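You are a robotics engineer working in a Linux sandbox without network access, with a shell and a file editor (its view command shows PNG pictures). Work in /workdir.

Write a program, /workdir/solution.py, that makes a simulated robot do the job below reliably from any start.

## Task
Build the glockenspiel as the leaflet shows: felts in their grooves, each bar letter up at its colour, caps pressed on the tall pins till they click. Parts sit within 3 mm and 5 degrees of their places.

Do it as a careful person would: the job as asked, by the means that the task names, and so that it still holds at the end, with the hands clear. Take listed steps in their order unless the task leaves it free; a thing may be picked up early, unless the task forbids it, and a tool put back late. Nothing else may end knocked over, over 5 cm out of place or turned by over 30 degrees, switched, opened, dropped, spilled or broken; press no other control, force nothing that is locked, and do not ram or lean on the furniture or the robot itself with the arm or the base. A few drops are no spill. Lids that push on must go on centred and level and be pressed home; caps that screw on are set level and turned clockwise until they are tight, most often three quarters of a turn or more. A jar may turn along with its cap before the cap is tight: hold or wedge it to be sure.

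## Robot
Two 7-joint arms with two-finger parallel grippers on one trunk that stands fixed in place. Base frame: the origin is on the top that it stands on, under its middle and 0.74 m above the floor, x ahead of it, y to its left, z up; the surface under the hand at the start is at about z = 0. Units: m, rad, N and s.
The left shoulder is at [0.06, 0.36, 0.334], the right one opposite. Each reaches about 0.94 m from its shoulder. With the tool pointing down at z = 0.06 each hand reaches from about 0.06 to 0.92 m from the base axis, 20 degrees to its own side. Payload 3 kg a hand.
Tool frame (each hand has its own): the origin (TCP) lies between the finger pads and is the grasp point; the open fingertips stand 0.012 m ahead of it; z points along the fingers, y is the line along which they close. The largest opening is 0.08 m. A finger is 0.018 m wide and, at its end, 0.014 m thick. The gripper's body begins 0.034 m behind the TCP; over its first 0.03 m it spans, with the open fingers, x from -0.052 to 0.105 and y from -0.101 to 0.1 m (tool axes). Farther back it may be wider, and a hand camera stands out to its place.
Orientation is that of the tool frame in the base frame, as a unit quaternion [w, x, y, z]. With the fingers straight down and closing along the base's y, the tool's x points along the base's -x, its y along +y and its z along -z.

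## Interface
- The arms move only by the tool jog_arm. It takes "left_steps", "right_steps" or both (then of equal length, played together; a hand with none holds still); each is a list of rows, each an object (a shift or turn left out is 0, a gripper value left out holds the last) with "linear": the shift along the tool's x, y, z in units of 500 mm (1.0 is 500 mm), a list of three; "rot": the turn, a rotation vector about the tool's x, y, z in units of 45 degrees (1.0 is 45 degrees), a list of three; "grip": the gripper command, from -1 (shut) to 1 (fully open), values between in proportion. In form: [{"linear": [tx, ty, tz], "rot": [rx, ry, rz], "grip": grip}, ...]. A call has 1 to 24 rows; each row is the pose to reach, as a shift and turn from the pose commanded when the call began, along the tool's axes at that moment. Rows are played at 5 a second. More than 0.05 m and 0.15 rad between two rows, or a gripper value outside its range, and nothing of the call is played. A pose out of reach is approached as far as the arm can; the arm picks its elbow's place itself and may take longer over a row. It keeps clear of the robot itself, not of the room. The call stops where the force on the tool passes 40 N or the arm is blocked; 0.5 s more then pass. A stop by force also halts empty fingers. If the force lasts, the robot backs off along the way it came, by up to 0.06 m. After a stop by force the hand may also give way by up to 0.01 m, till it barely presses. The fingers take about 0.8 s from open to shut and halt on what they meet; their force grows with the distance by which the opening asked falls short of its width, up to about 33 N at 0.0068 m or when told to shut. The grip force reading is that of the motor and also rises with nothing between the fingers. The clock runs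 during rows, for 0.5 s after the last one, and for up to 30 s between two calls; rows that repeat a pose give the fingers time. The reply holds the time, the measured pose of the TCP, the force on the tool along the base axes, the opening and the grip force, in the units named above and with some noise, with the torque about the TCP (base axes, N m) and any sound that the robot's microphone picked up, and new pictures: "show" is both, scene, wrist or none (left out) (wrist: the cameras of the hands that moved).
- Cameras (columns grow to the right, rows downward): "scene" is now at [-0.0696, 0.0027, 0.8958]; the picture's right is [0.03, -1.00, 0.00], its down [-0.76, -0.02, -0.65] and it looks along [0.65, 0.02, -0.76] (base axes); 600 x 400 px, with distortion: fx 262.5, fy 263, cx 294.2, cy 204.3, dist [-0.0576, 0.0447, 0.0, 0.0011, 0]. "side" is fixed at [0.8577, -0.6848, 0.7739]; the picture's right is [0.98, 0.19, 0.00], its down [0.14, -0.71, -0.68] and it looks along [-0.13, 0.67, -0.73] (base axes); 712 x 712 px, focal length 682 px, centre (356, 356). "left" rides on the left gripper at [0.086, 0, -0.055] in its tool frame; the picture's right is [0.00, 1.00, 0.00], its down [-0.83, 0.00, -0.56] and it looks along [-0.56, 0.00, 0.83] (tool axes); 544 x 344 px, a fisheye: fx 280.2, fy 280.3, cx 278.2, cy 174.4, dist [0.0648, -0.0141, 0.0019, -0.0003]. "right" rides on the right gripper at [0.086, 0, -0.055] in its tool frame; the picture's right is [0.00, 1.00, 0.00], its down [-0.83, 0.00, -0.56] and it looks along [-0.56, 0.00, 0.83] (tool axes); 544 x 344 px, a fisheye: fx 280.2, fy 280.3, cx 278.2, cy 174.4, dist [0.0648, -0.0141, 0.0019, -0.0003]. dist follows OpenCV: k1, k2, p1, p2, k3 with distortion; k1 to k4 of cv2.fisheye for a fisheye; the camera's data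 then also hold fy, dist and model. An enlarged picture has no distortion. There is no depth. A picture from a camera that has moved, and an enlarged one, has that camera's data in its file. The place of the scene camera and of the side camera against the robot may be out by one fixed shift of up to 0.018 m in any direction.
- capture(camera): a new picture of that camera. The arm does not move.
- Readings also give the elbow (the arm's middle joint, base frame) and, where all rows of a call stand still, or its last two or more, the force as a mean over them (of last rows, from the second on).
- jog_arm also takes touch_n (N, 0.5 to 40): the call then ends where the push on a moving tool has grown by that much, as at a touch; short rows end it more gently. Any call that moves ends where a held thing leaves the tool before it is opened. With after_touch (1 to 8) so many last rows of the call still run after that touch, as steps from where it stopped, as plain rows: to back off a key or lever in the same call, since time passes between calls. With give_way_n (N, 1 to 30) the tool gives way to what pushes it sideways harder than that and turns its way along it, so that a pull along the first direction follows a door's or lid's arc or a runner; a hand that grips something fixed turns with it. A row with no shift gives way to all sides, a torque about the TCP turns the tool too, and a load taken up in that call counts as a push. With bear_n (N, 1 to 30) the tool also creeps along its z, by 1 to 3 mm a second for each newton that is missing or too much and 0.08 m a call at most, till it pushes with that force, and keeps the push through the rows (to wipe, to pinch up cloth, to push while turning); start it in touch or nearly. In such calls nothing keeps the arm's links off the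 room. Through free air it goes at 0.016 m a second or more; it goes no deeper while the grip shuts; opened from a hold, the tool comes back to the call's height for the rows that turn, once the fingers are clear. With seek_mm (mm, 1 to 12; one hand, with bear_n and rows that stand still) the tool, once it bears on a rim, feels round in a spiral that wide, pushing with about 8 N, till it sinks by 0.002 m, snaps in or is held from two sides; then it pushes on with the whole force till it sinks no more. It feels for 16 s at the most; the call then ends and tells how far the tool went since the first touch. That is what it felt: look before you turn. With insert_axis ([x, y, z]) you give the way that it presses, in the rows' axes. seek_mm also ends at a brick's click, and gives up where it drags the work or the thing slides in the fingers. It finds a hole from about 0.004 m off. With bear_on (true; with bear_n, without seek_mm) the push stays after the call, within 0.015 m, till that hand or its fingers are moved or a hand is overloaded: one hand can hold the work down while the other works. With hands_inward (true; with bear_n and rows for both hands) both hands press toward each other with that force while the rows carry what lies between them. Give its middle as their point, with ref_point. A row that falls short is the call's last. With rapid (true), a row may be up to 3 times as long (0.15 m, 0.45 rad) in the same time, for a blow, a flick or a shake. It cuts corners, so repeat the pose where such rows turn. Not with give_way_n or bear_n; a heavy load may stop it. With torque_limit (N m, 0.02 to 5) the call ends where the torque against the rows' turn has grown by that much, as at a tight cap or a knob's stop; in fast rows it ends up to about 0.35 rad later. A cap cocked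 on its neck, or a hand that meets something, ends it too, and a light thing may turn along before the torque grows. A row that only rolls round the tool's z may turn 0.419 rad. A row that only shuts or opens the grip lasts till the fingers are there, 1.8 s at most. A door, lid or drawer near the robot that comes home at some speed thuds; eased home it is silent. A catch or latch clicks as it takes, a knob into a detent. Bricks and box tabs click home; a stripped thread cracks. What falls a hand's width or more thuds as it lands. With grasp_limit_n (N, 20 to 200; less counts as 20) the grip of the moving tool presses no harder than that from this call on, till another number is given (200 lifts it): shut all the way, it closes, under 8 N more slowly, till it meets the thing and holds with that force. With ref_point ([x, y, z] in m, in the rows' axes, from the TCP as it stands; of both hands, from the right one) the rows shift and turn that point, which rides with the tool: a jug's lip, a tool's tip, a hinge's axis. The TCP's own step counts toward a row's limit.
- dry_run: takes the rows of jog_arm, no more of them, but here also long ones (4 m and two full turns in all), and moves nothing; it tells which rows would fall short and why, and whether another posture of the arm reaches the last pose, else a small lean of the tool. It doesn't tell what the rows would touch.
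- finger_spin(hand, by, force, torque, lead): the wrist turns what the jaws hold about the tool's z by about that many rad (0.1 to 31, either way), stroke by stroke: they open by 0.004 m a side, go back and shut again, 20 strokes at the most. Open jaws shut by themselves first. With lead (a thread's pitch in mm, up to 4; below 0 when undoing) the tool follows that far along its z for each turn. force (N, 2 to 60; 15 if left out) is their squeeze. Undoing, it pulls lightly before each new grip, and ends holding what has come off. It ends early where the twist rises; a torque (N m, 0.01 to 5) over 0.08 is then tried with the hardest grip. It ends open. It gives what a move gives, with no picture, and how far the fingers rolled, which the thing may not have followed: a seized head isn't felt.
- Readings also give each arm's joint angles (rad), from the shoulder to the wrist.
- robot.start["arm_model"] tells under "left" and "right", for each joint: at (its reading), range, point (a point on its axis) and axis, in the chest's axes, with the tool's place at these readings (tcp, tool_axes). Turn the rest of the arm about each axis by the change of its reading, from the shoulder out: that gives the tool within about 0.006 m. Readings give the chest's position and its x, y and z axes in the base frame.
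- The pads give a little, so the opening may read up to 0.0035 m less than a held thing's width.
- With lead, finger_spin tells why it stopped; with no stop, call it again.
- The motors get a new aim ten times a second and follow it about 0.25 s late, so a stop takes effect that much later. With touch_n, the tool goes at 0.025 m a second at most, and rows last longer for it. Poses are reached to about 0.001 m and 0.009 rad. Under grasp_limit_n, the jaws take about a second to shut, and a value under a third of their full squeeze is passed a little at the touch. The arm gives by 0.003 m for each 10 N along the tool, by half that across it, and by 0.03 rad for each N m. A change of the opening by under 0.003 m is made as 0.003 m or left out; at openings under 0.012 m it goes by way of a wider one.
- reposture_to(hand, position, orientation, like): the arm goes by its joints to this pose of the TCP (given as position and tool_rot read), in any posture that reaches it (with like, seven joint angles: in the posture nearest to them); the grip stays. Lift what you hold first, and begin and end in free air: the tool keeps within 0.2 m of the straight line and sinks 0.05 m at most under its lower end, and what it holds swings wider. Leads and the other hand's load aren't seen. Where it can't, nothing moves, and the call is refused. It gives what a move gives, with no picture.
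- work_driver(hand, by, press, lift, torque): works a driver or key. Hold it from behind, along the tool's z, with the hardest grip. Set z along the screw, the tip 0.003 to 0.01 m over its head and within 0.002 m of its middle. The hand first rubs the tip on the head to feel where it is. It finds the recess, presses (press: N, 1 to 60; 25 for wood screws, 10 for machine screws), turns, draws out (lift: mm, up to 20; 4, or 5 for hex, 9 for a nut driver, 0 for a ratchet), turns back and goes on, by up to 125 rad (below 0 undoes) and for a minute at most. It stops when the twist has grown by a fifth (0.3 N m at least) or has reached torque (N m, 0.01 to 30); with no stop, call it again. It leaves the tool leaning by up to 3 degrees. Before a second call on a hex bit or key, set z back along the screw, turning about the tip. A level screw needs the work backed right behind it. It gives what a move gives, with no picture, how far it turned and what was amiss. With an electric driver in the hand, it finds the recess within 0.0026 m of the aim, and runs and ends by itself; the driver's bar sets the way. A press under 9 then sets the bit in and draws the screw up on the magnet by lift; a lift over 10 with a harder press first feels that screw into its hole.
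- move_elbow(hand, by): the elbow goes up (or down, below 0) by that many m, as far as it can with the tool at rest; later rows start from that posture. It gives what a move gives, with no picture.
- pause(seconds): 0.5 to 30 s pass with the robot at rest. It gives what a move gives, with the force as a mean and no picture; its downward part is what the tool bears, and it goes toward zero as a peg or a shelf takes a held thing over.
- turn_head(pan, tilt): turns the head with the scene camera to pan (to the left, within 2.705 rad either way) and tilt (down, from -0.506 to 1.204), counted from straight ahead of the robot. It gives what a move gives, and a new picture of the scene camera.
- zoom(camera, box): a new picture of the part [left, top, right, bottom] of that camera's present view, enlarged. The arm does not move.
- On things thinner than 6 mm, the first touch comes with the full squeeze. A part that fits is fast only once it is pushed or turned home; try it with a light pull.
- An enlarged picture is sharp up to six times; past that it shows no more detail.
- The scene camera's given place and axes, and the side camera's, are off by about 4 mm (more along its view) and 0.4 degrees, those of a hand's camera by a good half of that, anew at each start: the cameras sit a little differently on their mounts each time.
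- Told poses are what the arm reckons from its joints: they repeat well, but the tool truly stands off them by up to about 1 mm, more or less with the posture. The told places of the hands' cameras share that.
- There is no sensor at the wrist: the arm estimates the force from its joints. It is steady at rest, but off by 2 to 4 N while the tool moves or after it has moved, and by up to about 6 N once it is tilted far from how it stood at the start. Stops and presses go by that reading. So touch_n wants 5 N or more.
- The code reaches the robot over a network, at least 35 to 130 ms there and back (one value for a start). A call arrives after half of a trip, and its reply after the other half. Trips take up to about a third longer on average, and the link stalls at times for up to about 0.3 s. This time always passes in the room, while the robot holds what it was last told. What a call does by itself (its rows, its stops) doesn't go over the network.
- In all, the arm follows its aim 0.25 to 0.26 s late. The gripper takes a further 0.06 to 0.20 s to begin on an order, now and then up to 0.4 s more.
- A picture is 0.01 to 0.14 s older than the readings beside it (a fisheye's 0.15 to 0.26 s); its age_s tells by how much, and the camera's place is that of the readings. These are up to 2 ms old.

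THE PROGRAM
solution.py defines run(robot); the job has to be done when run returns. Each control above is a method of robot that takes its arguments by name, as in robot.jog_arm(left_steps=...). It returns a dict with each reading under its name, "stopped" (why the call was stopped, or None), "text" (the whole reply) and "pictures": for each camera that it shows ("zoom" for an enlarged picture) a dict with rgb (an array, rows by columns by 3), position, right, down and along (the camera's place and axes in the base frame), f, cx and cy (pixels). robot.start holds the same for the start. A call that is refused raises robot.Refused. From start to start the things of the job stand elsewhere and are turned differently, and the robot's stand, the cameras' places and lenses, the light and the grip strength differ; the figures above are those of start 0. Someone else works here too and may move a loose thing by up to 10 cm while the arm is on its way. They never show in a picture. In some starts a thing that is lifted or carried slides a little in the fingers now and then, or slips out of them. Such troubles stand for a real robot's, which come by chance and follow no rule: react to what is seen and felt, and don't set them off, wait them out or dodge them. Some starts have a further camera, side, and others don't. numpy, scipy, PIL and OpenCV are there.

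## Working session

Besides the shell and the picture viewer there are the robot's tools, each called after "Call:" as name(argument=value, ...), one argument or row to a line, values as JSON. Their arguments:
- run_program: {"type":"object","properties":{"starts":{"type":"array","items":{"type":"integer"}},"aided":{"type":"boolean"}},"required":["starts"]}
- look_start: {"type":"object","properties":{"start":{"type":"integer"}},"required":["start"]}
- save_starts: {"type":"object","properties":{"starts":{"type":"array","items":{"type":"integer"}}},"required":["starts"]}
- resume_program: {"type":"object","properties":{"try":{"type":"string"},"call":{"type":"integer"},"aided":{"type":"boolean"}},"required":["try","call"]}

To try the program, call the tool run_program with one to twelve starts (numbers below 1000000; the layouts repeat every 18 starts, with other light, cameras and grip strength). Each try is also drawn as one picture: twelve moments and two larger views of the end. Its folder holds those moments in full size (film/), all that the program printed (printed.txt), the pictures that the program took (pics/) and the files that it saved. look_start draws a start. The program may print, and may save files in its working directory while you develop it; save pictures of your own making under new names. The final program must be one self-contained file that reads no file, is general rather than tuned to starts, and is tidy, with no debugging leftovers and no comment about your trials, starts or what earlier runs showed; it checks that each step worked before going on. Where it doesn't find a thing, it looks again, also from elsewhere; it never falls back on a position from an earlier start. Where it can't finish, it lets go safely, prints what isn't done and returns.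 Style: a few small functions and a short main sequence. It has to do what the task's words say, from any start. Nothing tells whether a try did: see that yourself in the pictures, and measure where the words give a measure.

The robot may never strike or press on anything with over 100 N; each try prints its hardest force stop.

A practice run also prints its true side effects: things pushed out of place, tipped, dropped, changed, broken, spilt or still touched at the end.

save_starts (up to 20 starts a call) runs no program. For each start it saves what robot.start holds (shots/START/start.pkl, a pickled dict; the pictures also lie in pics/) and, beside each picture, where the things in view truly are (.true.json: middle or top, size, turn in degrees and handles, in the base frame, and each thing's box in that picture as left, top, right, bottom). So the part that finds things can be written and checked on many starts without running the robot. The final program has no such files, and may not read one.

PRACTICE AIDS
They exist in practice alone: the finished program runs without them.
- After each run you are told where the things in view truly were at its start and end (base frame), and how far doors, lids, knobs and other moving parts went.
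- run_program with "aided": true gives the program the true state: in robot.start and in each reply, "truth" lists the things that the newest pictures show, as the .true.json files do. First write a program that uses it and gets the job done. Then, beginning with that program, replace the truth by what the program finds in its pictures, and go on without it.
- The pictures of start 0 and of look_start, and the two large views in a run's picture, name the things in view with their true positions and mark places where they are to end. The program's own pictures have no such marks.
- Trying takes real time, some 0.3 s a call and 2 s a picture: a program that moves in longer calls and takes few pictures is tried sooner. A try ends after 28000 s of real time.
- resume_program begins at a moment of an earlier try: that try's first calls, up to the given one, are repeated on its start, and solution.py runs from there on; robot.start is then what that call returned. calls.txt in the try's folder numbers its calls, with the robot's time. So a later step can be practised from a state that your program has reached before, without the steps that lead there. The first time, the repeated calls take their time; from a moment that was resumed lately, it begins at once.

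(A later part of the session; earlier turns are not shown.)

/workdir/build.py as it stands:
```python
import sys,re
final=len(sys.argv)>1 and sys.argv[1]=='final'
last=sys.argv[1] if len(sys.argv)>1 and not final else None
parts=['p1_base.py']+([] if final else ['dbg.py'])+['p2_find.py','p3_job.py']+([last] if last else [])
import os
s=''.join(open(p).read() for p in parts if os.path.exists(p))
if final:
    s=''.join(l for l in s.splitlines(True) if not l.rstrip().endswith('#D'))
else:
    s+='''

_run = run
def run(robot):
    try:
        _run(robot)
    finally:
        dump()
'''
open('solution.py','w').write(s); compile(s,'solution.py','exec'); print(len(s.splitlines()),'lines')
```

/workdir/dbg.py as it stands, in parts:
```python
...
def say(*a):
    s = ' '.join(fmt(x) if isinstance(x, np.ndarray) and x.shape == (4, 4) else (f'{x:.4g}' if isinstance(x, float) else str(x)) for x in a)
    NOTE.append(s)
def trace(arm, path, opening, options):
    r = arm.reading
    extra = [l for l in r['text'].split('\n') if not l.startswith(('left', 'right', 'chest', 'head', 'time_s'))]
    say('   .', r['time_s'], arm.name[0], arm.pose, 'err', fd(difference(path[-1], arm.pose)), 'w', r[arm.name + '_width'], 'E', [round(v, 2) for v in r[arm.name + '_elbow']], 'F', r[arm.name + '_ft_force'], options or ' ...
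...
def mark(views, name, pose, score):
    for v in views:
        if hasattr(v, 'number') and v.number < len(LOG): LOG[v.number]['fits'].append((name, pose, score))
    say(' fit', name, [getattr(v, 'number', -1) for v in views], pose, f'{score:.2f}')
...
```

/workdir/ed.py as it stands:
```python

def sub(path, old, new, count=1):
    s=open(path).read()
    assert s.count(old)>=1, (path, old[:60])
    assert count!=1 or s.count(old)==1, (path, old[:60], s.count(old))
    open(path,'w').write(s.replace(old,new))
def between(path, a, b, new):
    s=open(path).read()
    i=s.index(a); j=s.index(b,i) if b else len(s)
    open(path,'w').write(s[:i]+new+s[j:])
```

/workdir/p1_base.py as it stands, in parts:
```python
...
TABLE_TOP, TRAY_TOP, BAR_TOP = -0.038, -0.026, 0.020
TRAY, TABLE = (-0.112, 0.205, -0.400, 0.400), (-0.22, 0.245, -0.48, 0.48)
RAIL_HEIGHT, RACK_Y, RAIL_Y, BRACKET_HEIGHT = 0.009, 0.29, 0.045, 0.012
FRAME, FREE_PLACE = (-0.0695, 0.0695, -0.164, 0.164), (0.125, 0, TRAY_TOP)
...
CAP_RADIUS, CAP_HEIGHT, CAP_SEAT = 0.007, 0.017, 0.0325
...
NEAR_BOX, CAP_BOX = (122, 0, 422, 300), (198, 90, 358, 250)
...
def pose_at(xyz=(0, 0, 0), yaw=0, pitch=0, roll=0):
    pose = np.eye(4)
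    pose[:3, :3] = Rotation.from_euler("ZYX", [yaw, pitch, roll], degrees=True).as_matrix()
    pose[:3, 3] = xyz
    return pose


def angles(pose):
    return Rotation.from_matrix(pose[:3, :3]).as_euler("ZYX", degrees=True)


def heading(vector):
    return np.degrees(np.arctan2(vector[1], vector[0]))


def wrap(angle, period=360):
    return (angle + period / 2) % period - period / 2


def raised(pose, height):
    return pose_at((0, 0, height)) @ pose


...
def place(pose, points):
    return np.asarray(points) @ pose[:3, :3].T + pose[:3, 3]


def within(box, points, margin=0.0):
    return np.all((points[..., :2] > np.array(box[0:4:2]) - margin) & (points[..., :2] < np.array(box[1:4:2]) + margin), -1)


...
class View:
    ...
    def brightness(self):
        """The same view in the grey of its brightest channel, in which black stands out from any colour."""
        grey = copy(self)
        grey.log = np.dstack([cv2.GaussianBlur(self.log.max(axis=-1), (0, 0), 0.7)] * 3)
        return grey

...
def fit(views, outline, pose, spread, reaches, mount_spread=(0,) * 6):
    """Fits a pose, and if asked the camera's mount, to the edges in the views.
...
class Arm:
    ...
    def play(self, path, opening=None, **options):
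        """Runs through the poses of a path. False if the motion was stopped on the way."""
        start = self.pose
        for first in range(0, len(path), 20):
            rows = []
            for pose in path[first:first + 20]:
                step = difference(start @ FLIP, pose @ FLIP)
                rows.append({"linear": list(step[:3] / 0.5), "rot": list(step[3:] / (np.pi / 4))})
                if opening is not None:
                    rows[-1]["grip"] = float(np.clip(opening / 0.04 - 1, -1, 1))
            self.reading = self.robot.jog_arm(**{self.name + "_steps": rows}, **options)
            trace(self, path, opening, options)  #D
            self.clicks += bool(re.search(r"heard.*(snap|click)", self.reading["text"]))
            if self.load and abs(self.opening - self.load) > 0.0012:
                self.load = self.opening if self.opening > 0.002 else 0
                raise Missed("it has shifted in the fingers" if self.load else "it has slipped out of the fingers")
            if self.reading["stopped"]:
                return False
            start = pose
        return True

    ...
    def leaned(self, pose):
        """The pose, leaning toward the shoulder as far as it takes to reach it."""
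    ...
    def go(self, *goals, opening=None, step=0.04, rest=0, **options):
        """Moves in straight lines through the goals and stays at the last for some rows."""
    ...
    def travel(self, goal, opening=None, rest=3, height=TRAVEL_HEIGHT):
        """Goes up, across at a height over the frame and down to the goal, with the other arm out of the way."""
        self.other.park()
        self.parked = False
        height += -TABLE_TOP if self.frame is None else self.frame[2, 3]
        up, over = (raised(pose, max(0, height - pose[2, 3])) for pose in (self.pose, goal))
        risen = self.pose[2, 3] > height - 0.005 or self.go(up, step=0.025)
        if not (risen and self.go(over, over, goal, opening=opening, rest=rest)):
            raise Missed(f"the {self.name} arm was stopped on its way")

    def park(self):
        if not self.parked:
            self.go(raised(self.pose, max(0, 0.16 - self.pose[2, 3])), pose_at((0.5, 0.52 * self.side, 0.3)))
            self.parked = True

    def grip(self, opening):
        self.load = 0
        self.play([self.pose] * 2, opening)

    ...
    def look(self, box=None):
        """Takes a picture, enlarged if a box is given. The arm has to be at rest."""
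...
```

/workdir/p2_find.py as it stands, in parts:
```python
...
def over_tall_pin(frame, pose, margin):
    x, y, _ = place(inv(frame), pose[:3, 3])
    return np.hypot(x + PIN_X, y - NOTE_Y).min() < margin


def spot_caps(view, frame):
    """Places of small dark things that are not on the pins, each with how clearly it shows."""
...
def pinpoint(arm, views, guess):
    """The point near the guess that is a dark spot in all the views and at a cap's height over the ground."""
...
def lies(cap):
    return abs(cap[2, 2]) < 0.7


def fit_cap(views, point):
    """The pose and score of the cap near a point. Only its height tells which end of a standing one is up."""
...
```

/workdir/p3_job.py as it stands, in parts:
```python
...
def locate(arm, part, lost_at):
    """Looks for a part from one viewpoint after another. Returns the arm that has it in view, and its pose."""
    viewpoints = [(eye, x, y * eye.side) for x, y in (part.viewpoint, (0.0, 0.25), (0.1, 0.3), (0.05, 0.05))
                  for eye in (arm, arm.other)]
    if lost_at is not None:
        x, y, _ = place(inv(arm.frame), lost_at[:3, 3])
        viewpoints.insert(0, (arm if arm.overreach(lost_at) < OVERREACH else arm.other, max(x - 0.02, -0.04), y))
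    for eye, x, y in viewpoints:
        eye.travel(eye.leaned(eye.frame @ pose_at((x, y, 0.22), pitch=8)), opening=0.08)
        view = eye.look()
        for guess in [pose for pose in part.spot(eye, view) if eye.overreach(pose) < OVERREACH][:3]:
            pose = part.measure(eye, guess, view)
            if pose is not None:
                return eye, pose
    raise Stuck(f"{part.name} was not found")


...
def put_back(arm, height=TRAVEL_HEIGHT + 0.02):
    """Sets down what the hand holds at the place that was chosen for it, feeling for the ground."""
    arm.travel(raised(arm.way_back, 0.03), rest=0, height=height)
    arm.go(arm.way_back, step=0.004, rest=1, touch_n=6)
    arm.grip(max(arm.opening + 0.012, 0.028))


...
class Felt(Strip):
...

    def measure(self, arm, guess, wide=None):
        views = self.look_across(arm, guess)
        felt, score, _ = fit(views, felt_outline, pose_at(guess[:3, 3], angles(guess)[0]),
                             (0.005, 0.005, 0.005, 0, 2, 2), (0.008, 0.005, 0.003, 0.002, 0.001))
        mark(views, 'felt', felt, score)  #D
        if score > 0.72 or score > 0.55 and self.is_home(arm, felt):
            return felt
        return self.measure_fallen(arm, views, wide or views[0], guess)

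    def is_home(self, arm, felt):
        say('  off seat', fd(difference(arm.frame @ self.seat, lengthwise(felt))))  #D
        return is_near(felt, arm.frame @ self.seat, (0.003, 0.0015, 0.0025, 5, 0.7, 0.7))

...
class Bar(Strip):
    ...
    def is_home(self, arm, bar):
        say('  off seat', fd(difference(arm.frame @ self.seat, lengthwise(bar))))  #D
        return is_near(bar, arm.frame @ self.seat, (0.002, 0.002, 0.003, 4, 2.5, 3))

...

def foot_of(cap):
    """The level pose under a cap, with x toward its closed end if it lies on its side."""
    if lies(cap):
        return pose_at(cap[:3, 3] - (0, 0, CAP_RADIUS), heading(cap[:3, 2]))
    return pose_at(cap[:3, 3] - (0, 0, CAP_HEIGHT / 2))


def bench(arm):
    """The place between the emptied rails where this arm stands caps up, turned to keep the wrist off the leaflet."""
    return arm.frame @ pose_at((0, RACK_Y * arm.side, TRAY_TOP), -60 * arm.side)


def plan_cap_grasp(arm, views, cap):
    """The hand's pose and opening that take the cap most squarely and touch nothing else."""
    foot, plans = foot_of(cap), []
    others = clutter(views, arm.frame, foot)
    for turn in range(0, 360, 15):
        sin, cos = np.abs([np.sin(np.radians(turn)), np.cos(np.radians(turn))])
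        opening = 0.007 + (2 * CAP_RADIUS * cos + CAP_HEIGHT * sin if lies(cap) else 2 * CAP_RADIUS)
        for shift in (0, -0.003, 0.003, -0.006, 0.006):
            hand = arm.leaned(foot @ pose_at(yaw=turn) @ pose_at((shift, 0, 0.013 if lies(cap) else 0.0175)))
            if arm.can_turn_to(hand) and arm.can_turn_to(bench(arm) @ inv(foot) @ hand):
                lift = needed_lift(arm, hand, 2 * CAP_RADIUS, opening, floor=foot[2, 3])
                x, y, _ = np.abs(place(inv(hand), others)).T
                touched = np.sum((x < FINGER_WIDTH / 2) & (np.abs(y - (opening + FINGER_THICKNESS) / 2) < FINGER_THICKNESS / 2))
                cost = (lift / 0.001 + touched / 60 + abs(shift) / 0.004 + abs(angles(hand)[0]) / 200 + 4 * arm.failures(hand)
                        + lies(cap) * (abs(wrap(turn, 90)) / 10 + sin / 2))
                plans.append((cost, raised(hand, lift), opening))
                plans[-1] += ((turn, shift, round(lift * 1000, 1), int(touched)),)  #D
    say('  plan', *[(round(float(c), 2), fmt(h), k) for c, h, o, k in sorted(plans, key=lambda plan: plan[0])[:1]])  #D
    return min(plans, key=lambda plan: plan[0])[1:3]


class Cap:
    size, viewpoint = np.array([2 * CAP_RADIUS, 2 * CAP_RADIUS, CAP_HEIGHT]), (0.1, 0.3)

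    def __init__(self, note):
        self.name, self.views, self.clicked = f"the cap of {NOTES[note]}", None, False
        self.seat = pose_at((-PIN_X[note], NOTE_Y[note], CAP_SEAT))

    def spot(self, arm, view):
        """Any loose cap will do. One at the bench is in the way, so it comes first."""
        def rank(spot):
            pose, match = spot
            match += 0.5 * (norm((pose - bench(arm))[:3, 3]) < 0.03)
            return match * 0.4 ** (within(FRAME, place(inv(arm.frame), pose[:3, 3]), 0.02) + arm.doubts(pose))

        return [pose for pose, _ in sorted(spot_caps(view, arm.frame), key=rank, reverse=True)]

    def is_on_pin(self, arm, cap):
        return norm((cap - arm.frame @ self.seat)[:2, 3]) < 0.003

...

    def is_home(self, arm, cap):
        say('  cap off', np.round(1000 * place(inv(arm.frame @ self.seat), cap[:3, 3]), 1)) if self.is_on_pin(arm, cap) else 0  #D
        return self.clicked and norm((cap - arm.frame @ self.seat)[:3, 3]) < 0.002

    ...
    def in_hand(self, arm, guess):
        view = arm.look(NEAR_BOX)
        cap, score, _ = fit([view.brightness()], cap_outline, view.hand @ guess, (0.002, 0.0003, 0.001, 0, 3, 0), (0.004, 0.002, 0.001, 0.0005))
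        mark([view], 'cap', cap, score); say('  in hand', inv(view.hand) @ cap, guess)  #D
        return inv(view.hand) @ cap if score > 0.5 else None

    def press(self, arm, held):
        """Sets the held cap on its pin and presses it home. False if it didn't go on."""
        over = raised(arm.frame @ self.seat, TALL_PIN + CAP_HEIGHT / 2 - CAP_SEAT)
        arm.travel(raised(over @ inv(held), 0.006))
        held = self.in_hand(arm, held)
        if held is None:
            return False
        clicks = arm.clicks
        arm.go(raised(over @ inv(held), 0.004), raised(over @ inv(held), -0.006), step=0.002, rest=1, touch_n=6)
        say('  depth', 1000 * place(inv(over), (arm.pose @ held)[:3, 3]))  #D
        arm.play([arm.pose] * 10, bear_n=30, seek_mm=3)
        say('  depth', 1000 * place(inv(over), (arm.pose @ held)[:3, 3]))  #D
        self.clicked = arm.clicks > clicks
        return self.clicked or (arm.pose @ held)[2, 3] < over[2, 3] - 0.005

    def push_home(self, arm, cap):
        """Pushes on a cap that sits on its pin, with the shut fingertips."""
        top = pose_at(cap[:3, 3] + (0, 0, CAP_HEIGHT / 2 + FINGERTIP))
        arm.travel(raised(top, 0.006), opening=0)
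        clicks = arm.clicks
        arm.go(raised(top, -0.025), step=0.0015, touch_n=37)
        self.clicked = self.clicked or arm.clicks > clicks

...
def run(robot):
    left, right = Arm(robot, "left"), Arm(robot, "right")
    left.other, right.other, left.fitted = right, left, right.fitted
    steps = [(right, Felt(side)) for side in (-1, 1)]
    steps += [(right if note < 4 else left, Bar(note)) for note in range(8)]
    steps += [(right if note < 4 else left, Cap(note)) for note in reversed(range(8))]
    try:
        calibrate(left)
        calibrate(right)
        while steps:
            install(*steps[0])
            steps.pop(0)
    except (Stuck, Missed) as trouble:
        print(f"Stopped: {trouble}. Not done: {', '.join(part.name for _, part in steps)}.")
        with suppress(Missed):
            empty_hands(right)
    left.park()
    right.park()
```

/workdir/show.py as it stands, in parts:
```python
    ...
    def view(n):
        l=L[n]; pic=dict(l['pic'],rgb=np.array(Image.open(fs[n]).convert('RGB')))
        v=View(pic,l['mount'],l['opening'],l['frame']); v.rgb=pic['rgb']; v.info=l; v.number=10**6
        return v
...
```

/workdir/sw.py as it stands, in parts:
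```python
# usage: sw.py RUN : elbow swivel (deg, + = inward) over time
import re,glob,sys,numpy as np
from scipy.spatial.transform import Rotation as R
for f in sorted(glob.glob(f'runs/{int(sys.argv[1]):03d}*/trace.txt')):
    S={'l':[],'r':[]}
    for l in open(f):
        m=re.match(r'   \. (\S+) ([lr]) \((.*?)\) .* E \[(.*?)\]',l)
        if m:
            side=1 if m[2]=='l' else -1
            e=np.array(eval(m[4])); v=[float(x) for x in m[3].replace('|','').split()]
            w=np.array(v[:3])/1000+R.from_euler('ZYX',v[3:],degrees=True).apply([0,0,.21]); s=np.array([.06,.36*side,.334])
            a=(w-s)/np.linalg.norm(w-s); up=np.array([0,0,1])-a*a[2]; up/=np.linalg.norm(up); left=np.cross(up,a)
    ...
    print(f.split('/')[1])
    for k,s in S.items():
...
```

```bash
cd /workdir && python3 - <<'E'
from ed import *
B,P='p1_base.py','p3_job.py'
sub(B,'abs(self.opening - self.load) > 0.0012:','abs(self.opening - self.load) > 0.003:')
sub(B,'''        """Goes up, across at a height over the frame and down to the goal, with the other arm out of the way."""''',
 '''        """Goes up, across at a height over the frame and slowly down to the goal, with the other arm out of the way."""''')
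sub(B,'''        if not (risen and self.go(over, over, goal, opening=opening, rest=rest)):''',
'''        down = np.linspace(over, goal, int((over - goal)[2, 3] / 0.012) + 2)
        if not (risen and self.go(over, *down, opening=opening, rest=rest)):''')
sub(B,'''    def grip(self, opening):''','''    def raise_elbow(self):
        """The elbow tends to drift sideways and down, toward the leaflet's stand."""
        with suppress(self.robot.Refused):
            self.reading = self.robot.move_elbow(hand=self.name, by=0.2)
            trace(self, [self.pose], None, 'elbow')  #D

    def grip(self, opening):''')
sub(P,'''        view = eye.look()
        for guess in''','''        view = eye.look()
        eye.raise_elbow()
        for guess in''')
sub(P,'(part.viewpoint, (0.0, 0.25), (0.1, 0.3), (0.05, 0.05))','(part.viewpoint, (-0.04, 0.25), (0.1, 0.3), (0.05, 0.05))')
sub(P,'''    arm.travel(raised(arm.way_back, 0.03), rest=0, height=height)
''','''    arm.travel(raised(arm.way_back, height + (arm.frame - arm.way_back)[2, 3]), rest=0, height=height)
''')
between(P,'def foot_of(','def plan_cap_grasp','''def bench(arm):
    """The place between the emptied rails where this arm stands caps up, turned to keep the wrist off the leaflet."""
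    return arm.frame @ pose_at((0, RACK_Y * arm.side, TRAY_TOP), -60 * arm.side)


def foot_of(arm, cap):
    """The level pose under a cap, with x toward its closed end if it lies on its side."""
    if lies(cap):
        return pose_at(cap[:3, 3] - (0, 0, CAP_RADIUS), heading(cap[:3, 2]))
    return pose_at(cap[:3, 3] - (0, 0, CAP_HEIGHT / 2), angles(bench(arm))[0])


''')
s=open(P).read().replace('foot_of(cap)','foot_of(arm, cap)'); open(P,'w').write(s)
sub(P,'CAP_HEIGHT]), (0.1, 0.3)','CAP_HEIGHT]), (0.07, 0.3)')
between(P,'        def rank(spot):','    def is_on_pin','''        def rank(spot):
            pose, match = spot
            doubts = arm.doubts(pose) + sum(norm((pose - hand)[:2, 3]) < 0.012 for hand in arm.failed_grasps)
            on_frame = within(FRAME, place(inv(arm.frame), pose[:3, 3]), 0.02)
            return norm((pose - bench(arm))[:3, 3]) < 0.035, match * 0.4 ** on_frame * 0.6 ** doubts

        return [pose for pose, _ in sorted(spot_caps(view, arm.frame), key=rank, reverse=True)]

''')
between(P,'''    def measure(self, arm, guess, wide=None):
        """Looks at the place from two sides''','''    def is_home(self, arm, cap):
        say('  cap off''','''    def look_closely(self, arm, guess, twist):
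        """Takes two views of a place, from the side that is turned away from the frame and the tray's edge."""
        local = place(inv(arm.frame), guess[:3, 3])
        in_the_open = self.is_on_pin(arm, guess) or within(TRAY, local, -0.02) and not within(FRAME, local, 0.04)
        toward = twist + (0 if in_the_open else np.clip(wrap(heading(-local) * arm.side + 90) - 90, -140, 0))
        first, second = (arm.leaned(pose_at(guess[:3, 3] + (0, 0, 0.06), (toward + turn) * arm.side)) for turn in (35, -35))
        arm.travel(first, opening=0.04)
        self.views = [arm.look(CAP_BOX)]
        arm.go(second, rest=3)
        self.views.append(arm.look(CAP_BOX))
        return [view.brightness() for view in self.views]

    def measure(self, arm, guess, wide=None):
        """Measures the cap near the guess, from other sides if the first views leave a doubt."""
        for twist in (0, 30, 60):
            grey = self.look_closely(arm, guess, twist)
            if self.is_on_pin(arm, guess):
                cap, score, _ = fit(grey, cap_outline, guess, (0.001, 0.001, 0.004, 2, 2, 0), (0.005, 0.003, 0.002, 0.001))
                mark(self.views, 'cap', cap, score)  #D
                if score > 0.45:
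                    return cap
                continue
            cap, score = fit_cap(grey, pinpoint(arm, self.views, guess))
            mark(self.views, 'cap', cap, score); say('  local', np.round(place(inv(arm.frame), cap[:3, 3]) * 1000, 1))  #D
            if score < 0.45 or over_tall_pin(arm.frame, cap, 0.005):
                break
            if score > 0.6 - twist / 1000:
                return cap
        arm.false_spots.append(guess)

''')
between(P,'        clicks = arm.clicks\n        arm.go(raised(over','    def push_home','''        clicks, width, arm.load = arm.clicks, arm.load, 0
        arm.go(raised(over @ inv(held), 0.004), raised(over @ inv(held), -0.006), step=0.002, rest=1, touch_n=6)
        say('  depth', 1000 * place(inv(over), (arm.pose @ held)[:3, 3]))  #D
        arm.play([arm.pose] * 10, bear_n=30, seek_mm=3)
        say('  depth', 1000 * place(inv(over), (arm.pose @ held)[:3, 3]))  #D
        self.clicked = arm.clicks > clicks
        if self.clicked or (arm.pose @ held)[2, 3] < over[2, 3] - 0.005:
            return True
        arm.load = width
        return False

''')
sub(P,'''    left.park()
    right.park()''','''    for arm in (left, right):
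        arm.load = 0
        arm.park()''')
E
python3 build.py; grep -n "" runs/016_start30/calls.txt | sed -n '1,3p'; grep -n "^===== the cap of high C" -B3 runs/016_start30/trace.txt | cut -c1-100; awk '$0 ~ /40[0-9]\.[0-9]/' runs/016_start30/calls.txt | head
```

```text
1339 lines
1:1 3.6 s jog_arm
2:2 6.4 s jog_arm
3:3 6.5 s capture
1179-   view 57 left
1180- fit fbar7 [56, 57] (597.4 186.0 54.8 | -0.54 -0.15 -0.92) 0.76
1181-  off seat [0.82 0.02 -0.39 | -0.93 -0.15 -0.48]
1182:===== the cap of high C
209 400.6 s jog_arm
210 400.6 s zoom
211 407.2 s jog_arm
212 407.3 s capture
```

```bash
cd /workdir && python3 - <<'E'
from ed import *
sub('p3_job.py','return inv(view.hand) @ cap if score > 0.5 else None','return inv(view.hand) @ cap if score > 0.42 else None')
E
python3 build.py
```

```text
1339 lines
```

Call:
run_program(
  starts=[19,20,22,23,50,53],
)

```text
start 19: the program ran to its end; ended at 1050 s after 549 calls; force stops 0; side effects: none; picture: runs/017_start19/film.png
truly, at the start (base frame, m): felt strip middle [0.722, -0.04, 0.019], turned 90.0 degrees; felt strip middle [0.769, -0.04, 0.019], turned 90.0 degrees; low c chime bar middle [0.63, -0.33, 0.024], turned -180.0 degrees; d chime bar middle [0.52, -0.33, 0.024], turned -180.0 degrees; e chime bar middle [0.685, -0.33, 0.024], turned 180.0 degrees; f chime bar middle [0.575, -0.33, 0.024], turned -180.0 degrees; g chime bar middle [0.63, 0.25, 0.024], turned -180.0 degrees; a chime bar middle [0.52, 0.25, 0.024], turned -180.0 degrees; b chime bar middle [0.685, 0.25, 0.024], turned -180.0 degrees; high c chime bar middle [0.575, 0.25, 0.024], turned -180.0 degrees; pin cap middle [0.758, -0.24, 0.021], turned -90.0 degrees; pin cap middle [0.721, -0.292, 0.019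], turned 106.0 degrees; pin cap middle [0.794, -0.458, 0.007], turned -145.0 degrees; pin cap middle [0.687, -0.457, 0.007], turned 131.0 degrees; pin cap middle [0.758, 0.16, 0.021], turned -90.0 degrees; pin cap middle [0.814, 0.189, 0.007], turned -98.0 degrees
truly, at the end (base frame, m): felt strip middle [0.566, -0.039, 0.045], turned 87.0 degrees; felt strip middle [0.623, -0.041, 0.045], turned 93.0 degrees; low c chime bar middle [0.594, -0.166, 0.055], turned 90.0 degrees; d chime bar middle [0.595, -0.131, 0.055], turned 90.0 degrees; e chime bar middle [0.594, -0.093, 0.055], turned 90.0 degrees; f chime bar middle [0.594, -0.058, 0.055], turned 90.0 degrees; g chime bar middle [0.594, -0.021, 0.055], turned 90.0 degrees; a chime bar middle [0.594, 0.015, 0.055], turned 90.0 degrees; b chime bar middle [0.595, 0.05, 0.055], turned 89.0 degrees; high c chime bar middle [0.594, 0.087, 0.055], turned 90.0 degrees; pin cap middle [0.552, -0.058, 0.071], turned -90.0 degrees; pin cap middle [0.546, -0.166, 0.071], turned -174.0 degrees; pin cap middle [0.55, -0.094, 0.071], turned -102.0 degrees; pin cap middle [0.548, -0.13, 0.071], turned 31.0 degrees; pin cap middle [0.56, 0.086, 0.071], turned -119.0 degrees; pin cap middle [0.556, 0.014, 0.071], turned 100.0 degrees

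start 20: the program ran to its end; ended at 1104 s after 583 calls; force stops 0; side effects: none; picture: runs/017_start20/film.png
truly, at the start (base frame, m): felt strip middle [0.722, 0.01, 0.019], turned 90.0 degrees; felt strip middle [0.769, 0.01, 0.019], turned 90.0 degrees; low c chime bar middle [0.63, -0.28, 0.024], turned 180.0 degrees; d chime bar middle [0.52, -0.28, 0.024], turned 180.0 degrees; e chime bar middle [0.685, -0.28, 0.024], turned 180.0 degrees; f chime bar middle [0.575, -0.28, 0.024], turned 180.0 degrees; g chime bar middle [0.63, 0.3, 0.024], turned 180.0 degrees; a chime bar middle [0.52, 0.3, 0.024], turned 180.0 degrees; b chime bar middle [0.685, 0.3, 0.024], turned 180.0 degrees; high c chime bar middle [0.575, 0.3, 0.024], turned 180.0 degrees; pin cap middle [0.751, -0.205, 0.019], turned -141.0 degrees; pin cap middle [0.787, -0.258, 0.019], turned 101.0 degrees; pin cap middle [0.797, -0.324, 0.019], turned 145.0 degrees; pin cap middle [0.704, -0.381, 0.019], turned -113.0 degrees; pin cap middle [0.788, 0.228, 0.019], turned -132.0 degrees; pin cap middle [0.758, 0.26, 0.021], turned -90.0 degrees
truly, at the end (base frame, m): felt strip middle [0.565, 0.01, 0.045], turned 87.0 degrees; felt strip middle [0.623, 0.011, 0.045], turned 93.0 degrees; low c chime bar middle [0.594, -0.116, 0.055], turned 90.0 degrees; d chime bar middle [0.595, -0.08, 0.055], turned 90.0 degrees; e chime bar middle [0.595, -0.044, 0.055], turned 90.0 degrees; f chime bar middle [0.595, -0.008, 0.055], turned 90.0 degrees; g chime bar middle [0.594, 0.028, 0.055], turned 90.0 degrees; a chime bar middle [0.594, 0.063, 0.055], turned 90.0 degrees; b chime bar middle [0.595, 0.1, 0.055], turned 89.0 degrees; high c chime bar middle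 [0.595, 0.136, 0.055], turned 90.0 degrees; pin cap middle [0.552, -0.008, 0.071], turned -117.0 degrees; pin cap middle [0.548, -0.08, 0.071], turned -176.0 degrees; pin cap middle [0.55, -0.044, 0.071], turned -176.0 degrees; pin cap middle [0.546, -0.116, 0.071], turned -154.0 degrees; pin cap middle [0.556, 0.064, 0.071], turned 116.0 degrees; pin cap middle [0.561, 0.136, 0.071], turned -90.0 degrees
bar F: it has slipped out of the fingers; looking again
the cap of G: it has slipped out of the fingers; looking again

start 22: the program ran to its end; ended at 1194 s after 637 calls; force stops 0; side effects: none; picture: runs/017_start22/film.png
truly, at the start (base frame, m): felt strip middle [0.722, 0.01, 0.019], turned 90.0 degrees; felt strip middle [0.769, 0.01, 0.019], turned 90.0 degrees; low c chime bar middle [0.63, -0.28, 0.024], turned 180.0 degrees; d chime bar middle [0.52, -0.28, 0.024], turned 180.0 degrees; e chime bar middle [0.685, -0.28, 0.024], turned 180.0 degrees; f chime bar middle [0.575, -0.28, 0.024], turned 180.0 degrees; g chime bar middle [0.63, 0.3, 0.024], turned 180.0 degrees; a chime bar middle [0.52, 0.3, 0.024], turned 180.0 degrees; b chime bar middle [0.685, 0.3, 0.024], turned 180.0 degrees; high c chime bar middle [0.575, 0.3, 0.024], turned 180.0 degrees; pin cap middle [0.735, -0.19, 0.019], turned 52.0 degrees; pin cap middle [0.799, -0.246, 0.019], turned 170.0 degrees; pin cap middle [0.742, -0.294, 0.019], turned 75.0 degrees; pin cap middle [0.775, -0.359, 0.019], turned -89.0 degrees; pin cap middle [0.758, 0.21, 0.021], turned -90.0 degrees; pin cap middle [0.818, 0.242, 0.007], turned 33.0 degrees
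truly, at the end (base frame, m): felt strip middle [0.624, 0.009, 0.045], turned 93.0 degrees; felt strip middle [0.566, 0.01, 0.045], turned 87.0 degrees; low c chime bar middle [0.594, -0.117, 0.055], turned 89.0 degrees; d chime bar middle [0.595, -0.081, 0.055], turned 89.0 degrees; e chime bar middle [0.595, -0.044, 0.055], turned 90.0 degrees; f chime bar middle [0.595, -0.008, 0.055], turned 90.0 degrees; g chime bar middle [0.595, 0.027, 0.055], turned 90.0 degrees; a chime bar middle [0.595, 0.064, 0.055], turned 90.0 degrees; b chime bar middle [0.595, 0.101, 0.055], turned 90.0 degrees; high c chime bar middle [0.595, 0.136, 0.055], turned 90.0 degrees; pin cap middle [0.552, -0.008, 0.071], turned -176.0 degrees; pin cap middle [0.55, -0.044, 0.071], turned 95.0 degrees; pin cap middle [0.546, -0.116, 0.071], turned -170.0 degrees; pin cap middle [0.548, -0.08, 0.071], turned -119.0 degrees; pin cap middle [0.56, 0.136, 0.071], turned -106.0 degrees; pin cap middle [0.556, 0.064, 0.071], turned 154.0 degrees
the near felt: the fingers shut to 0 mm; looking again
the near felt: there was no room for the fingers, so it was pushed along; looking again
bar E: it has slipped out of the fingers; looking again
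bar F: it has slipped out of the fingers; looking again
bar B: it has slipped out of the fingers; looking again

start 23: the program ran to its end; ended at 813 s after 369 calls; force stops 0; side effects: none; picture: runs/017_start23/film.png
truly, at the start (base frame, m): felt strip middle [0.722, -0.04, 0.019], turned 90.0 degrees; felt strip middle [0.778, -0.089, 0.019], turned -98.0 degrees; low c chime bar middle [0.63, -0.33, 0.024], turned 180.0 degrees; d chime bar middle [0.52, -0.33, 0.024], turned 180.0 degrees; e chime bar middle [0.685, -0.33, 0.024], turned 180.0 degrees; f chime bar middle [0.575, -0.33, 0.024], turned 180.0 degrees; g chime bar middle [0.63, 0.25, 0.024], turned 180.0 degrees; a chime bar middle [0.52, 0.25, 0.024], turned 180.0 degrees; b chime bar middle [0.685, 0.25, 0.024], turned 180.0 degrees; high c chime bar middle [0.575, 0.25, 0.024], turned 180.0 degrees; pin cap middle [0.814, -0.272, 0.007], turned 144.0 degrees; pin cap middle [0.758, -0.29, 0.021], turned -90.0 degrees; pin cap middle [0.741, -0.324, 0.019], turned -176.0 degrees; pin cap middle [0.742, -0.423, 0.019], turned -84.0 degrees; pin cap middle [0.813, 0.16, 0.007], turned 166.0 degrees; pin cap middle [0.767, 0.23, 0.019], turned 8.0 degrees
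truly, at the end (base frame, m): felt strip middle [0.567, -0.039, 0.045], turned 87.0 degrees; felt strip middle [0.623, -0.039, 0.045], turned -87.0 degrees; low c chime bar middle [0.595, -0.166, 0.055], turned 90.0 degrees; d chime bar middle [0.596, -0.13, 0.055], turned 90.0 degrees; e chime bar middle [0.682, -0.33, 0.024], turned 179.0 degrees; f chime bar middle [0.575, -0.33, 0.024], turned -180.0 degrees; g chime bar middle [0.63, 0.25, 0.024], turned -180.0 degrees; a chime bar middle [0.52, 0.25, 0.024], turned -180.0 degrees; b chime bar middle [0.685, 0.25, 0.024], turned -180.0 degrees; high c chime bar middle [0.575, 0.25, 0.024], turned -180.0 degrees; pin cap middle [0.814, -0.272, 0.007], turned 144.0 degrees; pin cap middle [0.758, -0.29, 0.021], turned -90.0 degrees; pin cap middle [0.741, -0.321, 0.019], turned 91.0 degrees; pin cap middle [0.739, -0.424, 0.019], turned -174.0 degrees; pin cap middle [0.813, 0.16, 0.007], turned 166.0 degrees; pin cap middle [0.767, 0.233, 0.019], turned 101.0 degrees
bar D: it has slipped out of the fingers; looking again
Stopped: bar E was not found. Not done: bar E, bar F, bar G, bar A, bar B, bar high C, the cap of high C, the cap of B, the cap of A, the cap of G, the cap of F, the cap of E, the cap of D, the cap of low C.

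start 50: the program ran to its end; ended at 2641 s after 1322 calls; force stops 0; side effects: none; picture: runs/017_start50/film.png
truly, at the start (base frame, m): felt strip middle [0.722, 0.01, 0.019], turned 90.0 degrees; felt strip middle [0.769, 0.01, 0.019], turned 90.0 degrees; low c chime bar middle [0.63, -0.28, 0.024], turned 180.0 degrees; d chime bar middle [0.52, -0.28, 0.024], turned 180.0 degrees; e chime bar middle [0.685, -0.28, 0.024], turned 180.0 degrees; f chime bar middle [0.575, -0.28, 0.024], turned 180.0 degrees; g chime bar middle [0.63, 0.3, 0.024], turned 180.0 degrees; a chime bar middle [0.52, 0.3, 0.024], turned 180.0 degrees; b chime bar middle [0.685, 0.3, 0.024], turned 180.0 degrees; high c chime bar middle [0.575, 0.3, 0.024], turned 180.0 degrees; pin cap middle [0.779, -0.193, 0.019], turned 144.0 degrees; pin cap middle [0.73, -0.276, 0.019], turned -121.0 degrees; pin cap middle [0.784, -0.31, 0.019], turned -179.0 degrees; pin cap middle [0.719, -0.446, 0.007], turned -104.0 degrees; pin cap middle [0.758, 0.21, 0.021], turned -90.0 degrees; pin cap middle [0.808, 0.245, 0.007], turned 14.0 degrees
truly, at the end (base frame, m): felt strip middle [0.566, 0.011, 0.045], turned 87.0 degrees; felt strip middle [0.623, 0.009, 0.045], turned 93.0 degrees; low c chime bar middle [0.594, -0.115, 0.055], turned 90.0 degrees; d chime bar middle [0.594, -0.079, 0.055], turned 90.0 degrees; e chime bar middle [0.594, -0.043, 0.055], turned 90.0 degrees; f chime bar middle [0.594, -0.007, 0.055], turned 90.0 degrees; g chime bar middle [0.595, 0.029, 0.055], turned 90.0 degrees; a chime bar middle [0.595, 0.064, 0.055], turned 90.0 degrees; b chime bar middle [0.595, 0.1, 0.055], turned 90.0 degrees; high c chime bar middle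 [0.595, 0.137, 0.055], turned 90.0 degrees; pin cap middle [0.552, -0.008, 0.071], turned -176.0 degrees; pin cap middle [0.548, -0.08, 0.071], turned -84.0 degrees; pin cap middle [0.55, -0.044, 0.071], turned -122.0 degrees; pin cap middle [0.719, -0.447, 0.007], turned -104.0 degrees; pin cap middle [0.561, 0.136, 0.071], turned -120.0 degrees; pin cap middle [0.555, 0.028, 0.071], turned 63.0 degrees
the cap of F: the fingers met something on their way; looking again
the cap of E: the fingers met something on their way; looking again
the cap of D: the fingers met something on their way; looking again
the cap of low C: the fingers met something on their way; looking again
the cap of low C: the fingers met something on their way; looking again
the cap of low C: the fingers met something on their way; looking again
the cap of low C: the fingers met something on their way; looking again
the cap of low C: the fingers met something on their way; looking again
the cap of low C: the fingers met something on their way; looking again
the cap of low C: the fingers met something on their way; looking again
the cap of low C: the fingers met something on their way; looking again
the cap of low C: the fingers met something on their way; looking again
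the cap of low C: the fingers shut to 0 mm; looking again
the cap of low C: the fingers shut to 0 mm; looking again
the cap of low C: the fingers met something on their way; looking again
Stopped: the cap of low C was not found. Not done: the cap of low C.

start 53: the program ran to its end; ended at 1295 s after 674 calls; force stops 0; side effects: none; picture: runs/017_start53/film.png
truly, at the start (base frame, m): felt strip middle [0.722, 0.01, 0.019], turned 90.0 degrees; felt strip middle [0.769, 0.01, 0.019], turned 90.0 degrees; low c chime bar middle [0.63, -0.28, 0.024], turned 180.0 degrees; d chime bar middle [0.52, -0.28, 0.024], turned 180.0 degrees; e chime bar middle [0.685, -0.28, 0.024], turned 180.0 degrees; f chime bar middle [0.575, -0.28, 0.024], turned 180.0 degrees; g chime bar middle [0.63, 0.3, 0.024], turned 180.0 degrees; a chime bar middle [0.52, 0.3, 0.024], turned 180.0 degrees; b chime bar middle [0.685, 0.3, 0.024], turned 180.0 degrees; high c chime bar middle [0.575, 0.3, 0.024], turned 180.0 degrees; pin cap middle [0.816, -0.184, 0.007], turned 25.0 degrees; pin cap middle [0.837, -0.287, 0.007], turned 134.0 degrees; pin cap middle [0.745, -0.297, 0.019], turned -134.0 degrees; pin cap middle [0.745, -0.408, 0.007], turned -59.0 degrees; pin cap middle [0.758, 0.21, 0.021], turned -90.0 degrees; pin cap middle [0.779, 0.254, 0.019], turned 152.0 degrees
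truly, at the end (base frame, m): felt strip middle [0.566, 0.009, 0.045], turned 87.0 degrees; felt strip middle [0.623, 0.01, 0.045], turned 93.0 degrees; low c chime bar middle [0.594, -0.117, 0.055], turned 89.0 degrees; d chime bar middle [0.595, -0.081, 0.055], turned 90.0 degrees; e chime bar middle [0.595, -0.045, 0.055], turned 90.0 degrees; f chime bar middle [0.595, -0.009, 0.055], turned 90.0 degrees; g chime bar middle [0.595, 0.027, 0.055], turned 90.0 degrees; a chime bar middle [0.595, 0.063, 0.055], turned 90.0 degrees; b chime bar middle [0.596, 0.099, 0.055], turned 90.0 degrees; high c chime bar middle [0.594, 0.136, 0.055], turned 90.0 degrees; pin cap middle [0.551, -0.045, 0.071], turned -27.0 degrees; pin cap middle [0.547, -0.117, 0.071], turned -38.0 degrees; pin cap middle [0.549, -0.081, 0.071], turned -64.0 degrees; pin cap middle [0.553, -0.009, 0.071], turned -60.0 degrees; pin cap middle [0.561, 0.135, 0.071], turned -119.0 degrees; pin cap middle [0.559, 0.099, 0.071], turned 62.0 degrees
the cap of low C: the fingers met something on their way; looking again
```

```bash
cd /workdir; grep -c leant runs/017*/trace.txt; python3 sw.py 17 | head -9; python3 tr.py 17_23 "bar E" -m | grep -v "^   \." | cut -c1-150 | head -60
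```

```text
runs/017_start19/trace.txt:0
runs/017_start20/trace.txt:0
runs/017_start22/trace.txt:0
runs/017_start23/trace.txt:0
runs/017_start50/trace.txt:0
runs/017_start53/trace.txt:6
017_start19
  l -16..8 -12..1 -14..1 -22..-2 -19..-7 -35..-7 -37..-9 -46..-8 -37..-9 -29..-2 -29..6 -10..-1
  r -33..4 -24..-6 -37..-1 -17..-1 -6..4 -11..24 3..14 -4..23 -3..24 -17..20 -4..6 -29..-0
017_start20
  l -16..6 -11..2 -14..-1 -23..-2 -40..-10 -40..-9 -19..-6 -36..1 -33..-5 -34..-6 -35..-0 -34..1
  r -35..5 -43..-5 -34..-1 -7..4 0..10 -19..23 -16..9 -28..11 -26..6 -28..5 -19..15 -32..1
017_start22
  l -33..4 -31..6 -23..-2 -44..-5 -18..-2 -21..3 -30..18 -29..-2 -35..-3 -34..-6 -37..-1 -33..1
  r -32..8 -40..-4 -27..1 -1..7 1..13 -19..26 -16..19 -29..12 -29..3 -32..-2 -24..-5 -37..4
bar E
 fit bar3 [44] (576.7 -331.2 25.1 | 90.36 0.00 0.00) 0.64
 fit bar3 [44] (576.7 -331.2 25.2 | 90.36 0.00 0.00) 0.64
 fit bar3 [44] (605.3 -167.9 58.9 | -0.31 0.00 180.00) 0.43
 fit bar3 [44] (521.8 -140.8 27.2 | 89.09 0.00 180.00) 0.30
 fit bar3 [44] (576.9 -277.4 22.8 | 89.96 0.00 180.00) 0.36
 fit bar2 [44] (578.6 -331.2 17.2 | 90.32 0.00 0.00) 0.33
 fit bar2 [44] (682.9 -331.1 24.2 | 89.07 0.00 0.00) 0.86
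 fit bar2 [44] (594.5 -135.8 61.7 | -0.42 0.00 0.00) 0.69
 fit bar2 [44] (594.4 -135.3 61.2 | -0.37 0.00 0.00) 0.69
 fit bar2 [44] (586.2 -167.3 58.4 | 0.53 0.00 180.00) 0.37
 fit bar2 [44] (576.5 -280.3 24.2 | 90.11 0.00 180.00) 0.36
 fit bar2 [44] (593.0 -205.9 26.3 | 0.08 0.00 180.00) 0.42
 fit bar2 [44] (630.6 -292.5 20.3 | -2.13 0.00 180.00) 0.30
 fit bar2 [44] (682.1 -331.3 26.3 | 2.41 0.00 0.00) 0.31
 fit bar2 [44] (682.1 -330.6 25.8 | 12.82 0.00 0.00) 0.34
 fit bar2 [44] (682.0 -332.0 26.6 | 19.93 0.00 0.00) 0.39
 fit bar2 [44] (681.9 -331.4 26.8 | 30.38 0.00 0.00) 0.40
 fit bar2 [44] (682.0 -330.8 26.4 | 41.01 0.00 0.00) 0.35
 fit bar2 [44] (681.2 -331.7 27.6 | 50.68 0.00 0.00) 0.31
 fit bar2 [44] (682.7 -330.7 24.9 | 69.70 0.00 0.00) 0.38
 fit bar2 [44] (683.0 -331.1 24.0 | 88.96 0.00 0.00) 0.86
 fit bar2 [44] (683.0 -331.1 24.1 | 89.07 0.00 0.00) 0.86
 fit bar2 [44] (683.0 -331.2 24.2 | 101.71 0.00 0.00) 0.37
 fit bar2 [44] (683.8 -332.0 23.3 | 108.99 0.00 0.00) 0.41
 fit bar2 [44] (683.3 -331.6 24.7 | 117.27 0.00 0.00) 0.33
 fit bar2 [44] (681.9 -330.7 26.5 | 127.48 0.00 0.00) 0.33
 fit bar2 [44] (682.3 -331.4 26.1 | 139.49 0.00 0.00) 0.33
 fit bar2 [44] (682.9 -331.6 24.7 | 149.61 0.00 0.00) 0.30
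 fit bar2 [44] (682.0 -331.1 26.6 | 159.05 0.00 0.00) 0.31
 fit bar2 [44] (681.9 -331.1 26.5 | 171.70 0.00 0.00) 0.33
 fit bar2 [44] (811.4 174.8 23.9 | 7.05 0.00 0.00) 0.32
 fit bar2 [44] (810.9 177.1 24.2 | 21.12 0.00 0.00) 0.35
 fit bar2 [44] (808.2 179.4 26.9 | 30.77 0.00 0.00) 0.35
 fit bar2 [44] (812.1 181.3 25.5 | 36.75 0.00 0.00) 0.35
 fit bar2 [44] (807.9 181.4 27.1 | 50.87 0.00 0.00) 0.33
 fit bar2 [44] (643.3 41.1 59.6 | 39.74 0.00 0.00) 0.41
 fit bar2 [44] (643.5 35.5 58.4 | 61.44 0.00 0.00) 0.34
 fit bar2 [44] (533.4 -12.9 60.5 | 10.64 0.00 0.00) 0.31
 fit bar2 [44] (532.8 -11.6 58.6 | 119.65 0.00 0.00) 0.31
 fit bar2 [45] (575.7 -279.1 26.4 | 89.90 -2.11 179.73) 0.42
  scores [0.07 0.   0.   0.   0.   0.   0.   0.09] [0.41 0.41 0.42 0.37 0.38 0.37 0.37 0.34]
 fit fbar2 [46, 47] (575.6 -279.6 24.2 | 90.14 -0.18 -179.57) 0.36
  scores [0.   0.02 0.22 0.83 0.33 0.   0.   0.  ] [0.  0.  0.  0.  0.  0.  0.4 0. ]
  scores [0.   0.   0.   0.17 0.21 0.15 0.   0.  ] [0.   0.   0.   0.   0.   0.11 0.01 0.  ]
 fit fbar2 [50, 51] (525.7 -62.1 103.8 | 6.05 -4.24 142.43) 0.20
 fit bar3 [52] (633.4 250.4 16.4 | 90.00 0.00 0.00) 0.55
 fit bar2 [52] (630.4 199.2 23.1 | 89.92 0.00 180.00) 0.36
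 fit bar2 [52] (592.1 119.8 25.8 | 0.20 0.00 180.00) 0.51
 fit bar2 [52] (539.1 -99.5 59.8 | 1.58 0.00 0.00) 0.37
 fit bar2 [52] (539.7 -99.4 61.0 | 12.21 0.00 0.00) 0.48
 fit bar2 [52] (540.2 -100.4 61.7 | 16.72 0.00 0.00) 0.54
 fit bar2 [52] (540.4 -102.4 61.0 | 24.98 0.00 0.00) 0.49
 fit bar2 [52] (539.7 -102.8 60.1 | 38.67 0.00 0.00) 0.32
 fit bar2 [52] (540.8 -102.2 60.0 | 135.40 0.00 0.00) 0.37
 fit bar2 [52] (540.9 -102.2 60.6 | 149.92 0.00 0.00) 0.37
 fit bar2 [52] (538.8 -97.9 57.4 | 171.12 0.00 0.00) 0.36
 fit bar2 [52] (734.5 406.7 23.2 | -1.21 0.00 0.00) 0.36
 fit bar2 [52] (731.4 405.7 24.2 | 21.74 0.00 0.00) 0.35
 fit bar2 [52] (731.9 405.4 24.4 | 28.18 0.00 0.00) 0.30
```

```bash
cd /workdir && python3 tr.py 17_23 "bar D" -m | grep -v "^   \." | awk '!/^ fit bar[0-9] \[[0-9]+\]/ || $NF>0.75' | cut -c1-150 | head -60;  grep -B2 -A1 "leant" runs/017_start53/trace.txt | cut -c1-250 | head -20
```

```text
bar D
 fit bar2 [28] (686.6 -331.0 24.3 | 90.03 0.00 0.00) 0.87
  scores [0.19 0.26 0.39 0.02 0.   0.   0.   0.07] [0. 0. 0. 0. 0. 0. 0. 0.]
 fit fbar1 [30, 31] (685.5 -331.0 24.2 | 90.06 0.10 0.39) 0.55
  off seat [89.54 -200.17 -31.10 | 0.23 0.39 90.01]
  plan (-1.56, '(685.5 -331.0 33.5 | 90.06 0.10 0.00)', (0, 0, 0, 0.0, 5.6, 0.016))
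  held (0.0 0.0 -9.3 | 0.00 -0.00 0.39) w 0.0228 roll 0
MISSED it has slipped out of the fingers
 fit bar2 [32] (683.3 -331.4 25.3 | 89.27 0.00 0.00) 0.79
  scores [0.29 0.56 0.87 0.06 0.   0.   0.   0.12] [0. 0. 0. 0. 0. 0. 0. 0.]
  off seat [86.04 -202.56 -31.23 | -0.95 1.04 89.19]
  scores [0.05 0.   0.   0.   0.   0.14 0.25 0.15] [0.05 0.02 0.07 0.02 0.   0.05 0.05 0.08]
 fit fbar1 [35, 36] (593.7 -218.3 35.6 | 0.40 0.26 168.59) 0.29
  scores [0.2  0.29 0.32 0.03 0.   0.   0.   0.06] [0. 0. 0. 0. 0. 0. 0. 0.]
 fit fbar1 [38, 39] (680.3 -335.5 21.8 | 77.48 -14.23 3.02) 0.34
 fit bar2 [40] (683.2 -331.3 24.1 | 89.15 0.00 0.00) 0.85
 fit bar1 [41] (520.4 -331.4 24.2 | 90.05 0.45 -0.13) 0.90
  scores [0.56 0.9  0.6  0.   0.   0.   0.   0.39] [0. 0. 0. 0. 0. 0. 0. 0.]
  off seat [-75.55 -200.40 -31.03 | -0.46 0.25 89.99]
  plan (-1.59, '(520.4 -331.3 33.5 | 90.05 0.45 0.00)', (0, 0, 0, 0.0, 5.7, 0.016))
  held (-0.0 0.0 -9.3 | 0.00 0.00 -0.13) w 0.023 roll 0
 fit bar1 [42] (596.2 -130.0 83.3 | 0.56 -1.19 0.04) 0.84
  in hand (0.3 0.1 -8.8 | 0.08 -0.86 -0.07)
 fit bar1 [43] (595.5 -131.1 55.9 | -0.37 0.55 -0.36) 0.86
  scores [0.45 0.86 0.66 0.   0.   0.   0.   0.28] [0. 0. 0. 0. 0. 0. 0. 0.]
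  off seat [-0.29 -0.25 0.66 | -0.36 0.55 -0.43]

  local [-1.000e-01 -2.918e+02 -1.940e+01]
   . 1208 r (595.9 -277.4 43.0 | 60.77 44.58 -0.03) err [-0.57 0.20 0.02 | -0.01 -0.42 -0.02] w 0.0215 E [0.23, -0.08, 0.38] F [-1.2, -4.2, 3.0]  
   . 1209 r (596.7 -273.9 29.4 | 61.72 44.85 0.38) err [0.88 1.20 3.45 | -0.27 -0.15 0.66] w 0.0215 E [0.23, -0.08, 0.37] F [-0.1, -5.0, 3.5] {'touch_n': 7} !! the right upper arm leant on something, up to 37 N / hardest press of base, trunk or arm s
   . 1210 r (597.1 -273.4 29.2 | 61.22 44.94 0.24) err [0.59 -0.11 0.30 | 0.21 0.08 -0.36] w 0.012 E [0.23, -0.08, 0.37] F [-0.8, -4.4, 3.6]  !! the right upper arm leant on something, up to 39 N / hardest press of base, trunk or arm so far: 39 N
   . 1212 r (595.6 -280.9 38.1 | 60.76 43.47 -0.10) err [-1.29 -2.09 -0.90 | -0.20 73.47 0.99] w 0.012 E [0.23, -0.08, 0.37] F [-0.7, -3.7, 0.7]  !! the right upper arm leant on something, up to 38 N / hardest press of base, trunk or arm so far: 39 N
   . 1214 r (595.4 -279.9 34.8 | 60.48 11.95 -0.21) err [2.73 -1.41 4.52 | -0.11 41.95 0.67] w 0.012 E [0.22, -0.11, 0.46] F [-0.3, -1.9, 1.4] {'touch_n': 6} !! the right upper arm leant on something, up to 6 N / hardest press of base, trunk or arm s
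   . 1215 r (595.4 -279.7 34.8 | 60.48 11.95 -0.21) err [0.17 0.10 0.04 | -0.00 0.00 -0.00] w 0.022 E [0.22, -0.11, 0.46] F [0.0, -2.1, 1.2]  !! hardest press of base, trunk or arm so far: 39 N / stops so far: 1
--
 fit cap [159, 160] (600.6 -280.9 18.7 | 75.64 88.63 14.36) 0.79
  local [   6.5 -291.6  -19.6]
   . 1228 r (603.0 -276.1 43.3 | 61.42 44.95 0.32) err [-0.04 0.23 1.23 | 0.22 -0.05 0.10] w 0.022 E [0.23, -0.09, 0.37] F [-2.2, -4.6, 3.7]  !! the right upper arm leant on something, up to 24 N / hardest press of base, trunk or arm so far: 39 N / s
   . 1231 r (604.3 -274.3 35.6 | 61.43 44.56 0.24) err [-3.65 -0.04 7.95 | 0.14 -0.44 0.11] w 0.022 E [0.24, -0.09, 0.38] F [-0.7, -4.4, 2.2] {'touch_n': 7} !! the right upper arm leant on something, up to 42 N / hardest press of base, trunk or arm s
   . 1231 r (610.4 -262.1 50.0 | 61.43 44.56 0.24) err [-0.39 0.56 -0.18 | -0.00 -0.00 -0.00] w 0.022 E [0.24, -0.09, 0.38] F [-0.6, -4.2, 3.7]  !! hardest press of base, trunk or arm so far: 42 N / stops so far: 2
```

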